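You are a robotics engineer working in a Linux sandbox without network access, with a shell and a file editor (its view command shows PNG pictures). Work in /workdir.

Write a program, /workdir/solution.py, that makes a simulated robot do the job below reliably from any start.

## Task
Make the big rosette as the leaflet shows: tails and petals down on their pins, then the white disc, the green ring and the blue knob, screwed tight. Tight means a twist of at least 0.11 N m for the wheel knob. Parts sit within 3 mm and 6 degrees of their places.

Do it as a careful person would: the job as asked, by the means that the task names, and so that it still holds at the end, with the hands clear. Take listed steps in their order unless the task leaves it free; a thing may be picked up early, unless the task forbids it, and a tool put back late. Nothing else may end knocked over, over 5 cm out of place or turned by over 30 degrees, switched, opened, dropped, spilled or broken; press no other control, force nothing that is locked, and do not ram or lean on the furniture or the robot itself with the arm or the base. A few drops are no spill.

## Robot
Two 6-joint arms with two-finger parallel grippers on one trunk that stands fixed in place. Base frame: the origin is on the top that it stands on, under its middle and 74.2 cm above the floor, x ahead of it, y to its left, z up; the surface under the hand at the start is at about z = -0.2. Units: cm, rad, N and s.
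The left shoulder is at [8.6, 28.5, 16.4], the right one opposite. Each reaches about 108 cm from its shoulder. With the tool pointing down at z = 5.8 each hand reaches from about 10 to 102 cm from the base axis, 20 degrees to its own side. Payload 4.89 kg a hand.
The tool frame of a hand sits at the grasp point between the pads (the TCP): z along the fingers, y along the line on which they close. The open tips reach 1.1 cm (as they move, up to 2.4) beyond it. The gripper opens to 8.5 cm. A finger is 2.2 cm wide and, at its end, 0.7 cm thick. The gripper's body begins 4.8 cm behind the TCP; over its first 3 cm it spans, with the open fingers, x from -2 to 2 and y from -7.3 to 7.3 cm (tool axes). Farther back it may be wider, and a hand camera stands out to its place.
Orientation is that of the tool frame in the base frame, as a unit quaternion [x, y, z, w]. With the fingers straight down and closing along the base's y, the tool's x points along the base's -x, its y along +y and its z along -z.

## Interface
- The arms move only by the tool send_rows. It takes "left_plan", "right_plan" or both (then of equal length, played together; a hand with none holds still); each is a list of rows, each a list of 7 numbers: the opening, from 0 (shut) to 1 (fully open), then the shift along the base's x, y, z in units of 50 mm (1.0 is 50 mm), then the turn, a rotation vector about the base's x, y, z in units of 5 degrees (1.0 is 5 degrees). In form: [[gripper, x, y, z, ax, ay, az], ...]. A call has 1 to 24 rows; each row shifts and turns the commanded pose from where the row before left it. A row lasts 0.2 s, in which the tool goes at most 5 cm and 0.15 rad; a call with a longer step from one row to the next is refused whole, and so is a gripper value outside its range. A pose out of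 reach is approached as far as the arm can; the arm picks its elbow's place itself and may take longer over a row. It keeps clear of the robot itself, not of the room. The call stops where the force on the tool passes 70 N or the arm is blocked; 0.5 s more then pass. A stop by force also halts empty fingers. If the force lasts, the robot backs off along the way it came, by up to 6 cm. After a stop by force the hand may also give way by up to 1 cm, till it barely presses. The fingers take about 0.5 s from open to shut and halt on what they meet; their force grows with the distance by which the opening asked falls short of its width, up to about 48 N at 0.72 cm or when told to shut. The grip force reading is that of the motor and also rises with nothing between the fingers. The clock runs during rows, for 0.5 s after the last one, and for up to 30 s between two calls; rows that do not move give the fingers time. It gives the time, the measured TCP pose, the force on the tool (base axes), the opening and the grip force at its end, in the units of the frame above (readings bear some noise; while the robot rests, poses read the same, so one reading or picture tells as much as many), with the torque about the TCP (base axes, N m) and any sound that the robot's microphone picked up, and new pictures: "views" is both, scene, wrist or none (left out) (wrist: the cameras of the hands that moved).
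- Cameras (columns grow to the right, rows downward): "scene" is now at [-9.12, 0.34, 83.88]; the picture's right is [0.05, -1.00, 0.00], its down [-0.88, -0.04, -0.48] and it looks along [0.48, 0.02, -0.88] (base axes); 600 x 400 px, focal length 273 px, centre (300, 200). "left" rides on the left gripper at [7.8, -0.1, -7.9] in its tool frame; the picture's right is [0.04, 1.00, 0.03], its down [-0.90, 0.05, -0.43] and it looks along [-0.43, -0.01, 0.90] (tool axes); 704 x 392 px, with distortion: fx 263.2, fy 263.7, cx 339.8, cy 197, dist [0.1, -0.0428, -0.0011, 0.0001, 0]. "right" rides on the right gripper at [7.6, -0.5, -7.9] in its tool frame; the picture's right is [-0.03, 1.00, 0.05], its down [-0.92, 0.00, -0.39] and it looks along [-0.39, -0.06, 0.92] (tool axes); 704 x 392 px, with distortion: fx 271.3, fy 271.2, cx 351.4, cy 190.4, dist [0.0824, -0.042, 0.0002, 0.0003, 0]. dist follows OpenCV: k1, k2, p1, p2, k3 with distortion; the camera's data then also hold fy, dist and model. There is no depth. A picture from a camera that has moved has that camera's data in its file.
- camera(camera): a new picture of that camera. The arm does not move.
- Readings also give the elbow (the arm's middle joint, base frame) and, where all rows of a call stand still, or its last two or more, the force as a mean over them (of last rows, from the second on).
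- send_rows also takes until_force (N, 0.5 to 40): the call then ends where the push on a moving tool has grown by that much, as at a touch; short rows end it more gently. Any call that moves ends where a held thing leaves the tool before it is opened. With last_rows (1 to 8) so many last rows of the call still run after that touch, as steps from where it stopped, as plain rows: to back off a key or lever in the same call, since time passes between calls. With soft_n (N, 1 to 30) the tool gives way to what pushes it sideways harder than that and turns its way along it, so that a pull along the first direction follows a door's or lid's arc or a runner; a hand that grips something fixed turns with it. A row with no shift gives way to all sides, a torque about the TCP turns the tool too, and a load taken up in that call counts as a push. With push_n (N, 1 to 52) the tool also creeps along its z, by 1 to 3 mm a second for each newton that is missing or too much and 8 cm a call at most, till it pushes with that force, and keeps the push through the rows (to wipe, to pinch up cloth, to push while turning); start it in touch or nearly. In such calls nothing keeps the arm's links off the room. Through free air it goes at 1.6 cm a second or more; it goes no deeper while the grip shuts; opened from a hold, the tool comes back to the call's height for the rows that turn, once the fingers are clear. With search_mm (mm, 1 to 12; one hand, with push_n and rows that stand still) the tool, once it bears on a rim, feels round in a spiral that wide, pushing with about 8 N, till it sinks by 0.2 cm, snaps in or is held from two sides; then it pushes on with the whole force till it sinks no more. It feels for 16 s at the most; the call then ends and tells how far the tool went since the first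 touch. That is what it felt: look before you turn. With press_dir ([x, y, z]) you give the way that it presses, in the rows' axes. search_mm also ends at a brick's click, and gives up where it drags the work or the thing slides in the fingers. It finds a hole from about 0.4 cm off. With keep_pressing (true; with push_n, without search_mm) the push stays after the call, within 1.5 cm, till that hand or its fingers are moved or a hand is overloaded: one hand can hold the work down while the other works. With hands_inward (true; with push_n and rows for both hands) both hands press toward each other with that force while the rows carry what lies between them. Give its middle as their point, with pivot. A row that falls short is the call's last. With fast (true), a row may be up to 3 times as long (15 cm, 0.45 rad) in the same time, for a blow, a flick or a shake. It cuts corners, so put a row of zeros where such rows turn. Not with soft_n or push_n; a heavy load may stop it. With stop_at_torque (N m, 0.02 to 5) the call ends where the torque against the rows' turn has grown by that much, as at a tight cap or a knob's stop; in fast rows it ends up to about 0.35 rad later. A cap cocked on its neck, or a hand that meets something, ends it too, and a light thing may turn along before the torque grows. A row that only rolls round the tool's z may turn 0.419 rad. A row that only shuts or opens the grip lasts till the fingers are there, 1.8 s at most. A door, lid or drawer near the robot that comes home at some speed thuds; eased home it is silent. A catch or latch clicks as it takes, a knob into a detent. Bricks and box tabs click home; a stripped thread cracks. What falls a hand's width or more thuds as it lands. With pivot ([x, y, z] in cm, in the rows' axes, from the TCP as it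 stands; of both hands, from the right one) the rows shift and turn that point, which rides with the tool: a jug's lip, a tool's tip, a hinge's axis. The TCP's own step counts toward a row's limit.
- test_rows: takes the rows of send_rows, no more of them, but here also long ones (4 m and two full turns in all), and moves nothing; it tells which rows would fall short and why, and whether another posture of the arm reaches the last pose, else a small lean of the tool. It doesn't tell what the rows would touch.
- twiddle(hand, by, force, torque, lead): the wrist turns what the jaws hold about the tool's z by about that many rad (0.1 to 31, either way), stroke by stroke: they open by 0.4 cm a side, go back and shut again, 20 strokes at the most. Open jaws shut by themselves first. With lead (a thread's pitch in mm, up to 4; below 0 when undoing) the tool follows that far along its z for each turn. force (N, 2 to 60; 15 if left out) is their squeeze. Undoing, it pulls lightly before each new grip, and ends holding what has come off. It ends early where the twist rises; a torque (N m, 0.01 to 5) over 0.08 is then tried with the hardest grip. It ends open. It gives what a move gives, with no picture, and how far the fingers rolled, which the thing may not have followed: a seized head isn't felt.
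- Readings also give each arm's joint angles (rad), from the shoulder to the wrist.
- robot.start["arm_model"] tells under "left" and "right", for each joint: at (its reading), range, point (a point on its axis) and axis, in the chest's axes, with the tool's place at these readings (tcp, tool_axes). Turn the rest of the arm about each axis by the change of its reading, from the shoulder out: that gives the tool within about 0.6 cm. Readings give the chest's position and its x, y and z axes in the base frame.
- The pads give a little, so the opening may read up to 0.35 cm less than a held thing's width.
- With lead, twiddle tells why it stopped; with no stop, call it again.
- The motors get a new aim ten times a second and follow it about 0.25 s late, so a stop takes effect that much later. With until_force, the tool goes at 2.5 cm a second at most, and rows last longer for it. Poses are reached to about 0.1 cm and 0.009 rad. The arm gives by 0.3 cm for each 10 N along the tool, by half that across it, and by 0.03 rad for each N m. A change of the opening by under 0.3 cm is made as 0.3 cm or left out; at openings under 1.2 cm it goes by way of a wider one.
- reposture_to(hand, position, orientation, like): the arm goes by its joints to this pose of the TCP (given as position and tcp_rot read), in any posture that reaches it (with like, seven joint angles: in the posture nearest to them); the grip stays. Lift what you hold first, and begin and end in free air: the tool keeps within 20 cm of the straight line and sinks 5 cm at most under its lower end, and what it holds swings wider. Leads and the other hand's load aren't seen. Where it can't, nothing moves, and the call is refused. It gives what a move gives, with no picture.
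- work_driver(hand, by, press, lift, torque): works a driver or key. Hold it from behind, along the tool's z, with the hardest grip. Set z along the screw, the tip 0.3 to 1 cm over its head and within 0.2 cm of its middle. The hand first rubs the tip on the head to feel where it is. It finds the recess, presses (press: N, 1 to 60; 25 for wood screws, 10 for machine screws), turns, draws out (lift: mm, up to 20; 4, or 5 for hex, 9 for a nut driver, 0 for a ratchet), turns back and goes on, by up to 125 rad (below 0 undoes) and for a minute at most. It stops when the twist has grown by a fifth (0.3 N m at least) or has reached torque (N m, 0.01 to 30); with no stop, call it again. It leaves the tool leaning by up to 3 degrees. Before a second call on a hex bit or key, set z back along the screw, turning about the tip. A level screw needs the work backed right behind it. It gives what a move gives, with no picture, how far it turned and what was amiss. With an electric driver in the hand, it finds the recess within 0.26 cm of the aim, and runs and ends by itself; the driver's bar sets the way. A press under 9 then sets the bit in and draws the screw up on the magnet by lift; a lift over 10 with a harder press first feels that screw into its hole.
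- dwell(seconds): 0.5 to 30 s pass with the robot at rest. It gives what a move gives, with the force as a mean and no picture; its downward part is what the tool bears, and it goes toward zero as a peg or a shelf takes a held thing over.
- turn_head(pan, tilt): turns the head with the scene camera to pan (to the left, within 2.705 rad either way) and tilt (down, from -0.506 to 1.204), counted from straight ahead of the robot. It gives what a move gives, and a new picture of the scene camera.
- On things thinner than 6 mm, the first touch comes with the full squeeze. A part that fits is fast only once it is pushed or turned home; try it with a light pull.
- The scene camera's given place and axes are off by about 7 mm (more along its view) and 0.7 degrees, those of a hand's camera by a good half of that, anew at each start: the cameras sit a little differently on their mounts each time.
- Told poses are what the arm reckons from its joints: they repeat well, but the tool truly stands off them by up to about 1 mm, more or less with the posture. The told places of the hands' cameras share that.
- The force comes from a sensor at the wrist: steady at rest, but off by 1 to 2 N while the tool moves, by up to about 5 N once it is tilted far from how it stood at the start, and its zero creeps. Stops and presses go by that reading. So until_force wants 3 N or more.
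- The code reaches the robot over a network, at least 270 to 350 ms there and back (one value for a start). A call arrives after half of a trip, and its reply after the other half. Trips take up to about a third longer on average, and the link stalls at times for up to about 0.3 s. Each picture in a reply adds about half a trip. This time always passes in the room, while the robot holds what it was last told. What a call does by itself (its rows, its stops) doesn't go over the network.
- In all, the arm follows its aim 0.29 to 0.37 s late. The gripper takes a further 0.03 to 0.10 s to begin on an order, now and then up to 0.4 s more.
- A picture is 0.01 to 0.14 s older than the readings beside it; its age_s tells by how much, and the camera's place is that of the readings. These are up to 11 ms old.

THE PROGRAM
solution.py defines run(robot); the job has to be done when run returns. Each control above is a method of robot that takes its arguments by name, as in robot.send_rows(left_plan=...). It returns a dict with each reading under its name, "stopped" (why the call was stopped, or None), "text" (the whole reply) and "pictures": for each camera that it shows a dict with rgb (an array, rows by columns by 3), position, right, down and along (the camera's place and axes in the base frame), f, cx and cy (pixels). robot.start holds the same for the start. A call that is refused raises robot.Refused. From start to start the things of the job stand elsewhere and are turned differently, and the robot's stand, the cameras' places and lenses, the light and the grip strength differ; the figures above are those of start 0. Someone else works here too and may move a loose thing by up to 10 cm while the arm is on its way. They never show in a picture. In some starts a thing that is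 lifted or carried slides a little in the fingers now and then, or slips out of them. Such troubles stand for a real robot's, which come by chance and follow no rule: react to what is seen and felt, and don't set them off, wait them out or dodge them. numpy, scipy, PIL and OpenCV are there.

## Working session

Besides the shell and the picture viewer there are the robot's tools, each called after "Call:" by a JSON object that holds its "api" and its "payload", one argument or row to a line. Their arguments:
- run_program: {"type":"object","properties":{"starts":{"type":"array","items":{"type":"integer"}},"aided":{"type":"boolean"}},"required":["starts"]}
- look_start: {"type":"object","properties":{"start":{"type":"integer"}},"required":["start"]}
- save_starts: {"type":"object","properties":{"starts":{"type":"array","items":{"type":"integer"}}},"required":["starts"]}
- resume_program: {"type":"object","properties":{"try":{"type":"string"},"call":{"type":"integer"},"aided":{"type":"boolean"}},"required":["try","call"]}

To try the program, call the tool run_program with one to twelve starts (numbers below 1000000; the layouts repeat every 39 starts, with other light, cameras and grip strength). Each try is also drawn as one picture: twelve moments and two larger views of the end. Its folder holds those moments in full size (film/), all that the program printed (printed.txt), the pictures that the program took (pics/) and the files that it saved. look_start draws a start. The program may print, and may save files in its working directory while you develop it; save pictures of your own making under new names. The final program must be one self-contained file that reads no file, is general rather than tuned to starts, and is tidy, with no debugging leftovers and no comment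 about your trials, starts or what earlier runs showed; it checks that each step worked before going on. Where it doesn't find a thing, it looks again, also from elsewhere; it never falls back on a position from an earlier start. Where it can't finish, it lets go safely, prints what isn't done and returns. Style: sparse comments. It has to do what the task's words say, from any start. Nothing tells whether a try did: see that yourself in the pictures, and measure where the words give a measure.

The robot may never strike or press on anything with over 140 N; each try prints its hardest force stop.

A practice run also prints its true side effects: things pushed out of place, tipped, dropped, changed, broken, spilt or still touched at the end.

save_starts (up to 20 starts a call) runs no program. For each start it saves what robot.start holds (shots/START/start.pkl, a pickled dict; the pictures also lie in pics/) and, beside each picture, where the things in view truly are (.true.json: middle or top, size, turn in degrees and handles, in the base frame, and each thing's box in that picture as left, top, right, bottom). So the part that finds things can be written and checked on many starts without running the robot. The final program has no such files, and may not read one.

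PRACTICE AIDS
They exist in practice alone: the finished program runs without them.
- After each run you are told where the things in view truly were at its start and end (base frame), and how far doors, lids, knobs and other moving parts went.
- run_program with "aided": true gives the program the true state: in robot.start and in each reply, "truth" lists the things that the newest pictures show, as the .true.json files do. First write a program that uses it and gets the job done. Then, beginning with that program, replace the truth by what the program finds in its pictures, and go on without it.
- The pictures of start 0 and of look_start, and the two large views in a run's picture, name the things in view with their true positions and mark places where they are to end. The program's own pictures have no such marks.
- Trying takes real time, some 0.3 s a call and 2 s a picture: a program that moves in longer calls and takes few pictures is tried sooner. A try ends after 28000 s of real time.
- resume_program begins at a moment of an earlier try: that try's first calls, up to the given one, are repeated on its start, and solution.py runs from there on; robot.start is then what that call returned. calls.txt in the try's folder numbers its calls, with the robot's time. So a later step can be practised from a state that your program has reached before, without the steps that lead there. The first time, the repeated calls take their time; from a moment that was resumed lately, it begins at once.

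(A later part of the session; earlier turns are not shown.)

View /workdir/chk/sheet_34.png

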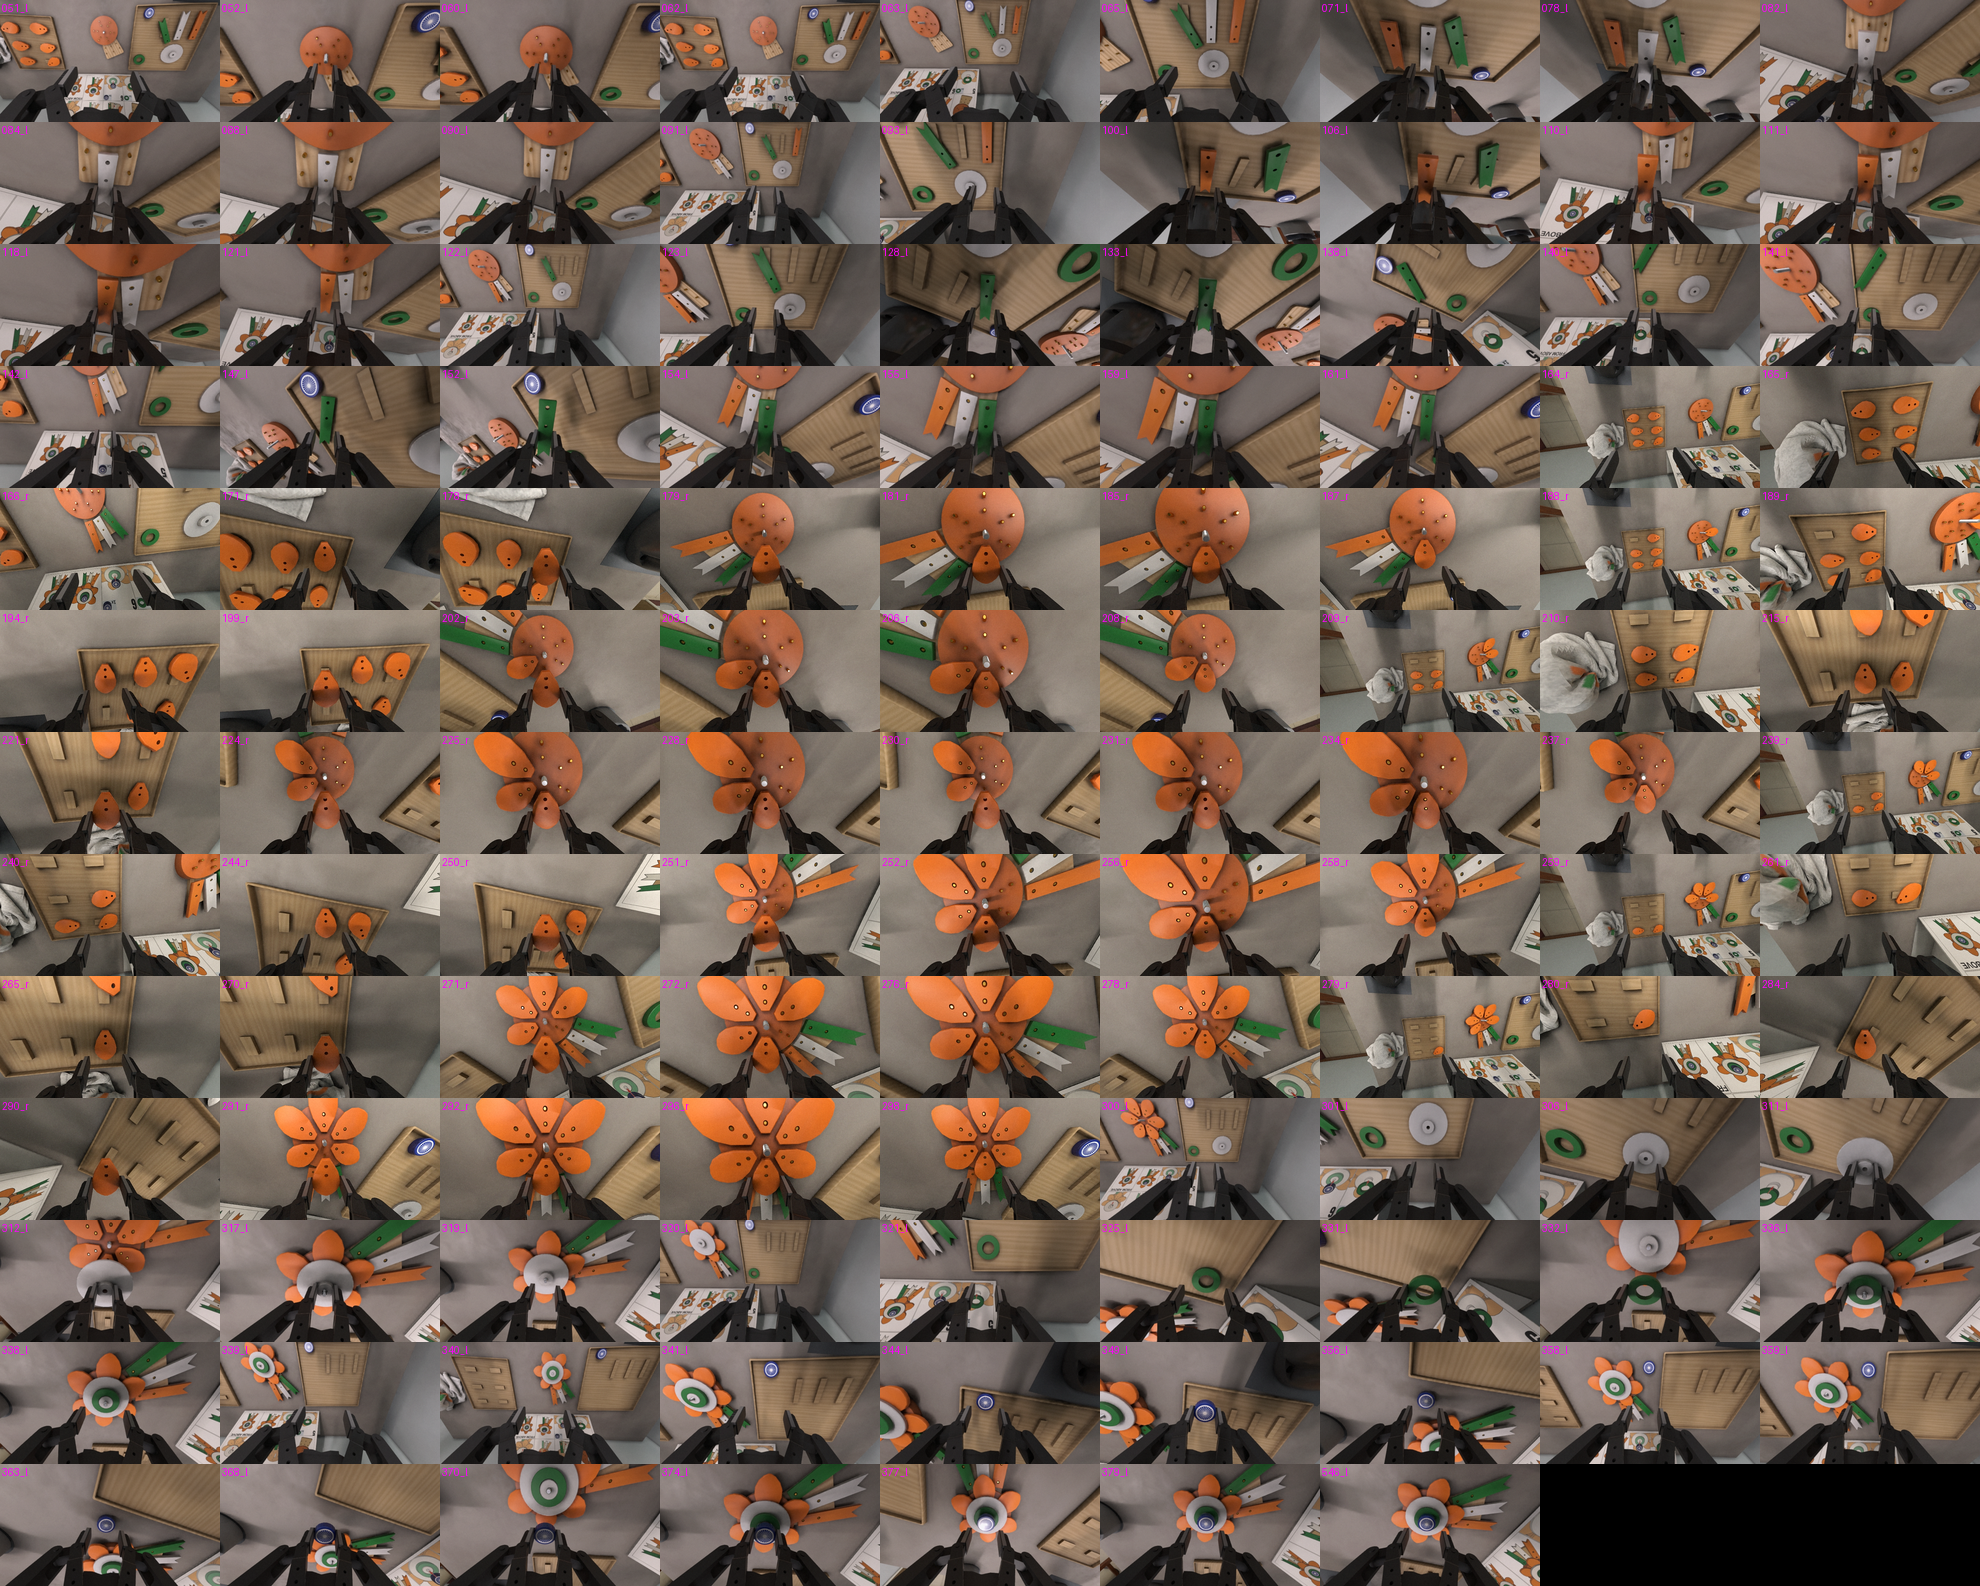

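View /workdir/chk/sheet_29.png

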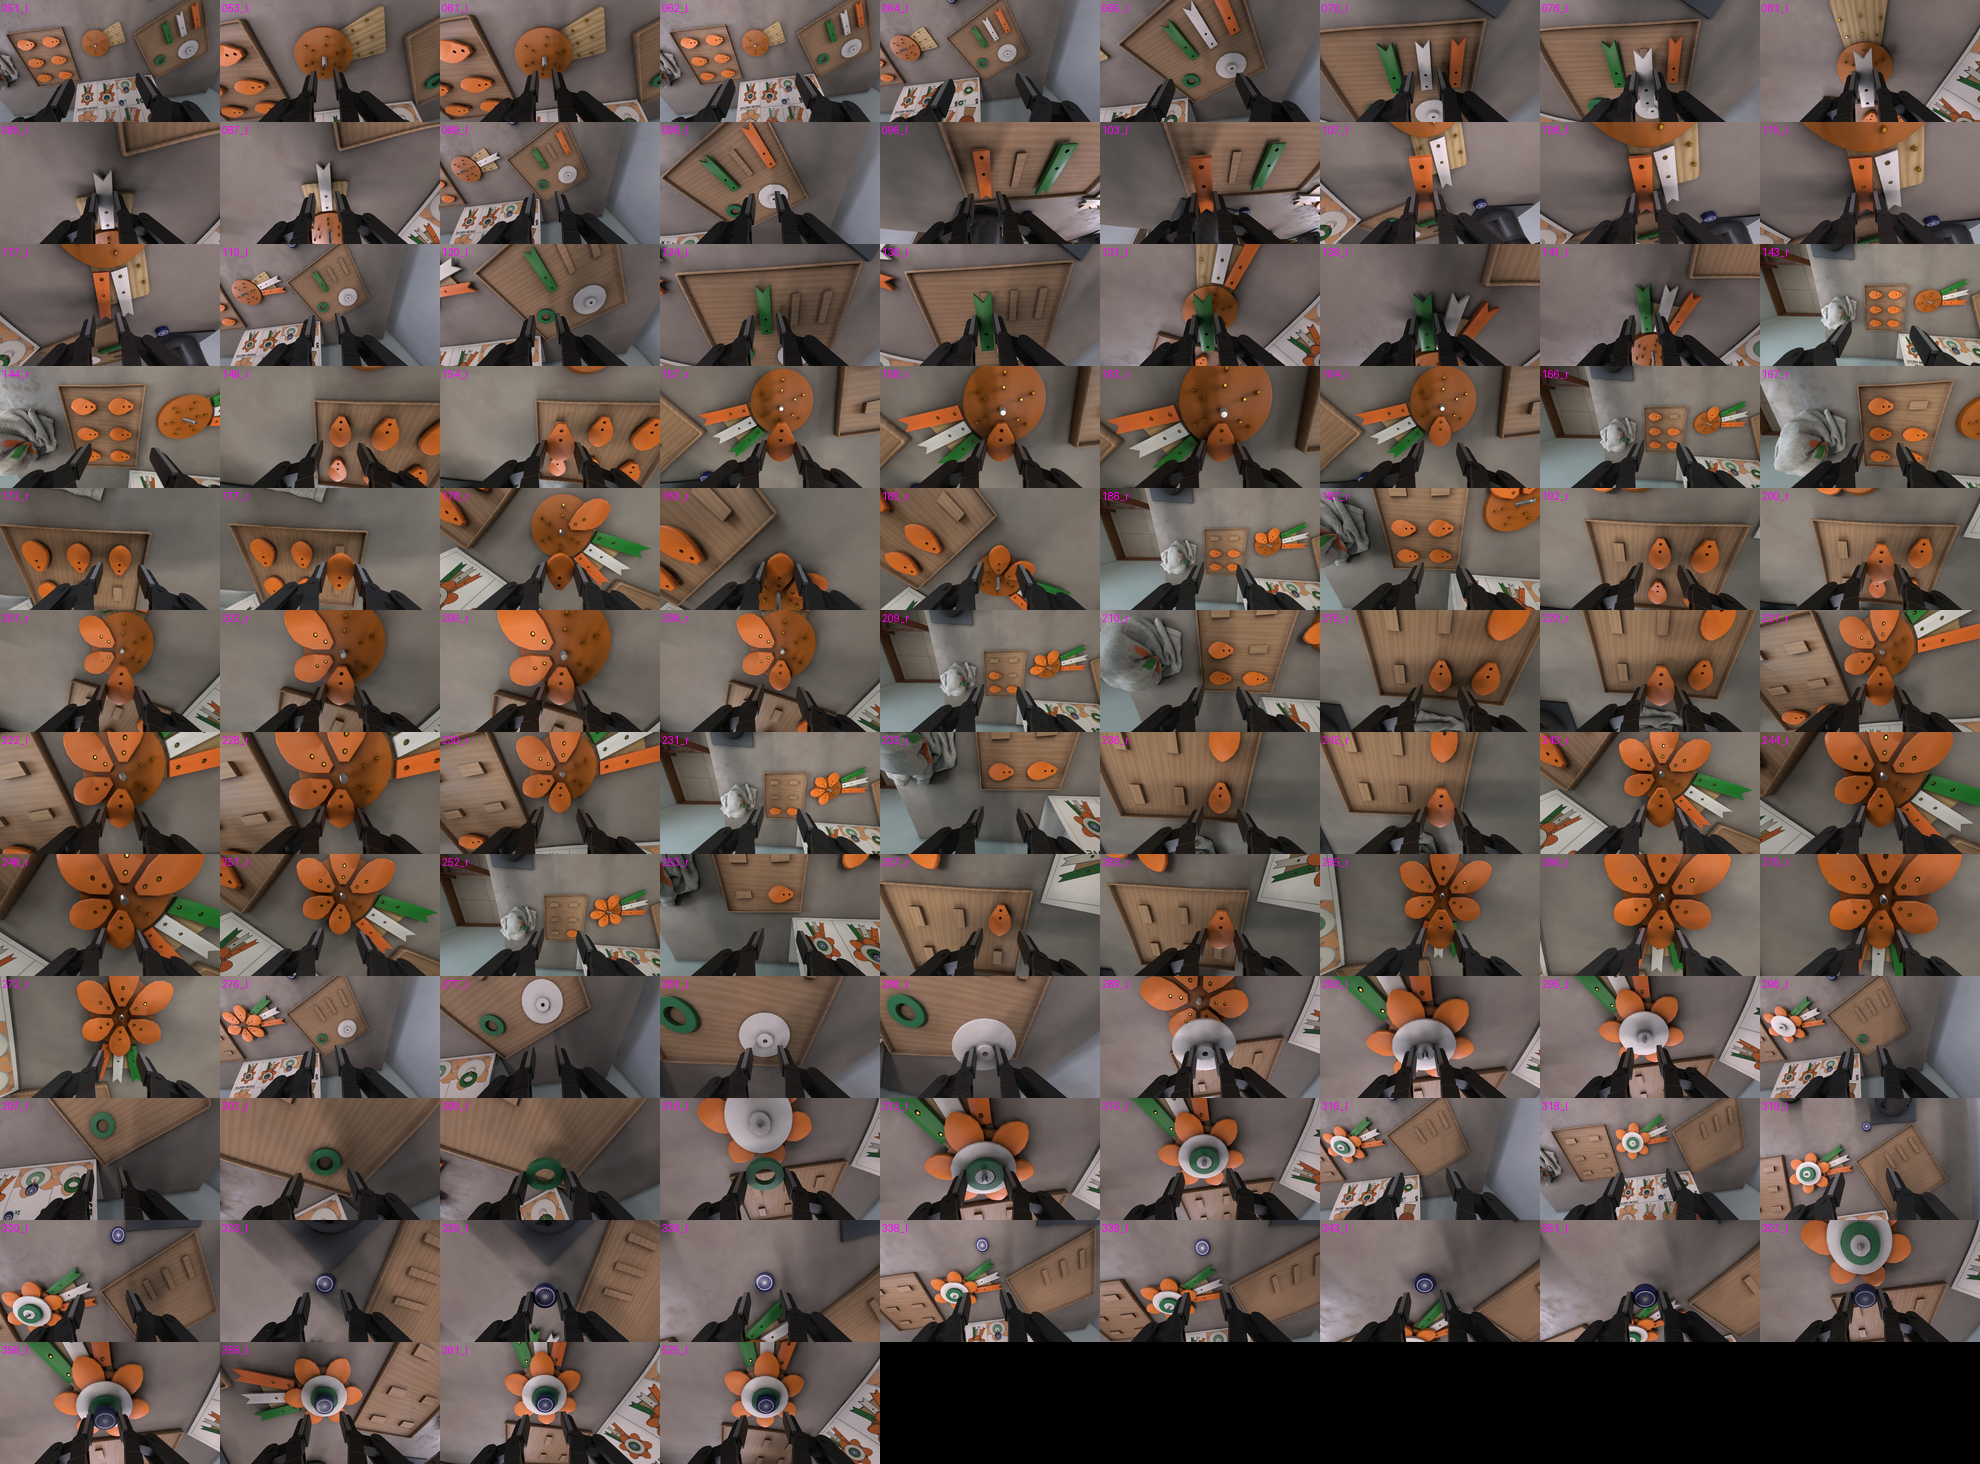

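View /workdir/chk/sheet_30.png

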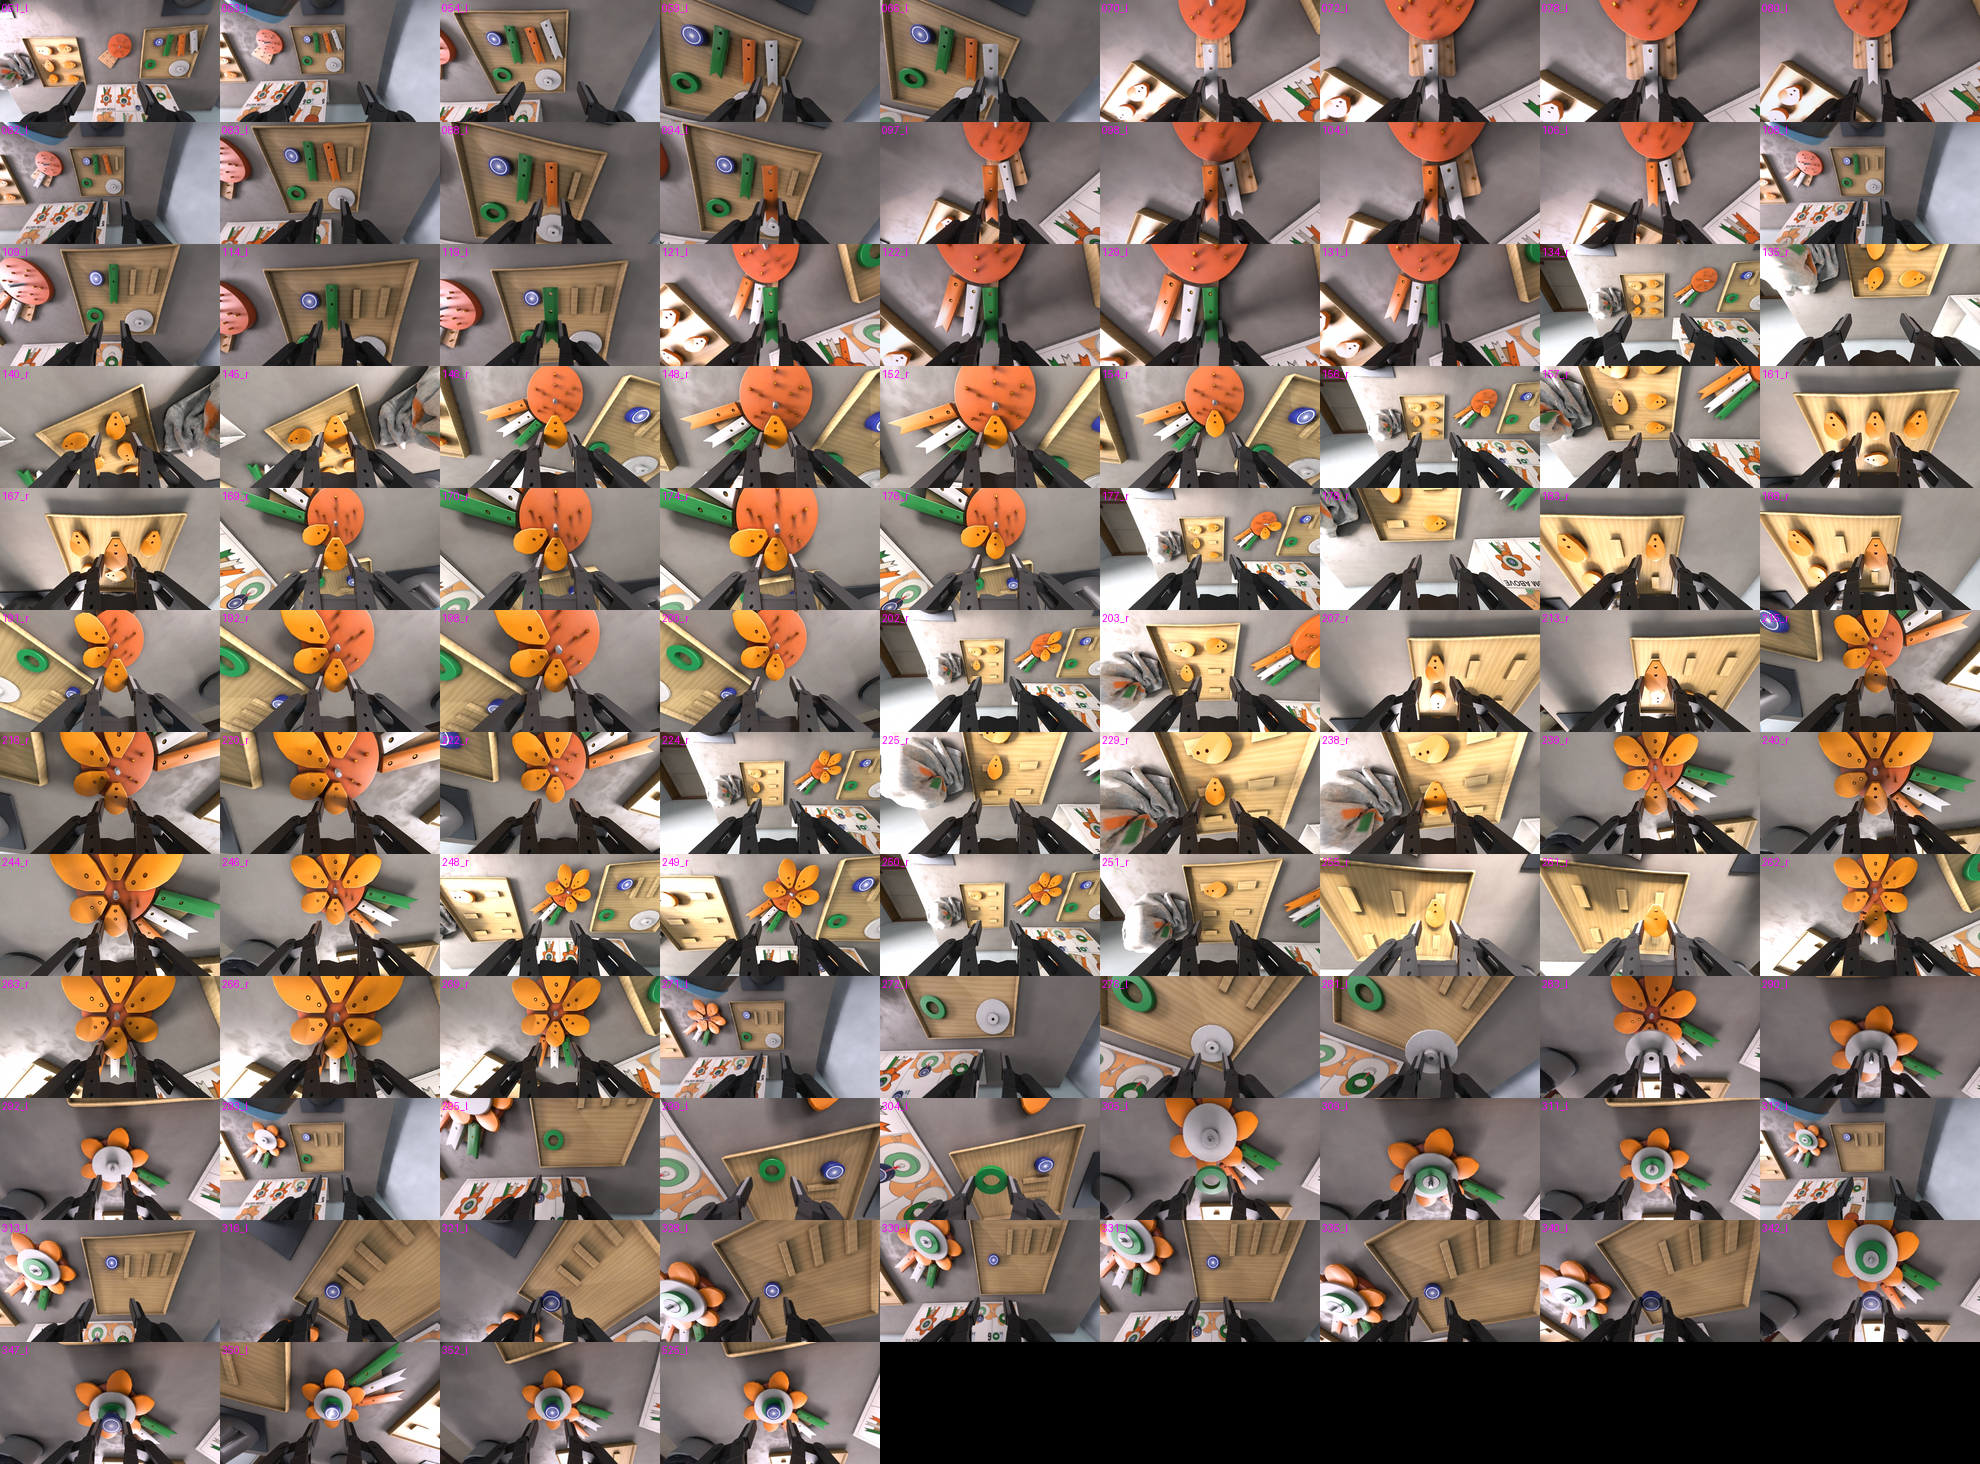

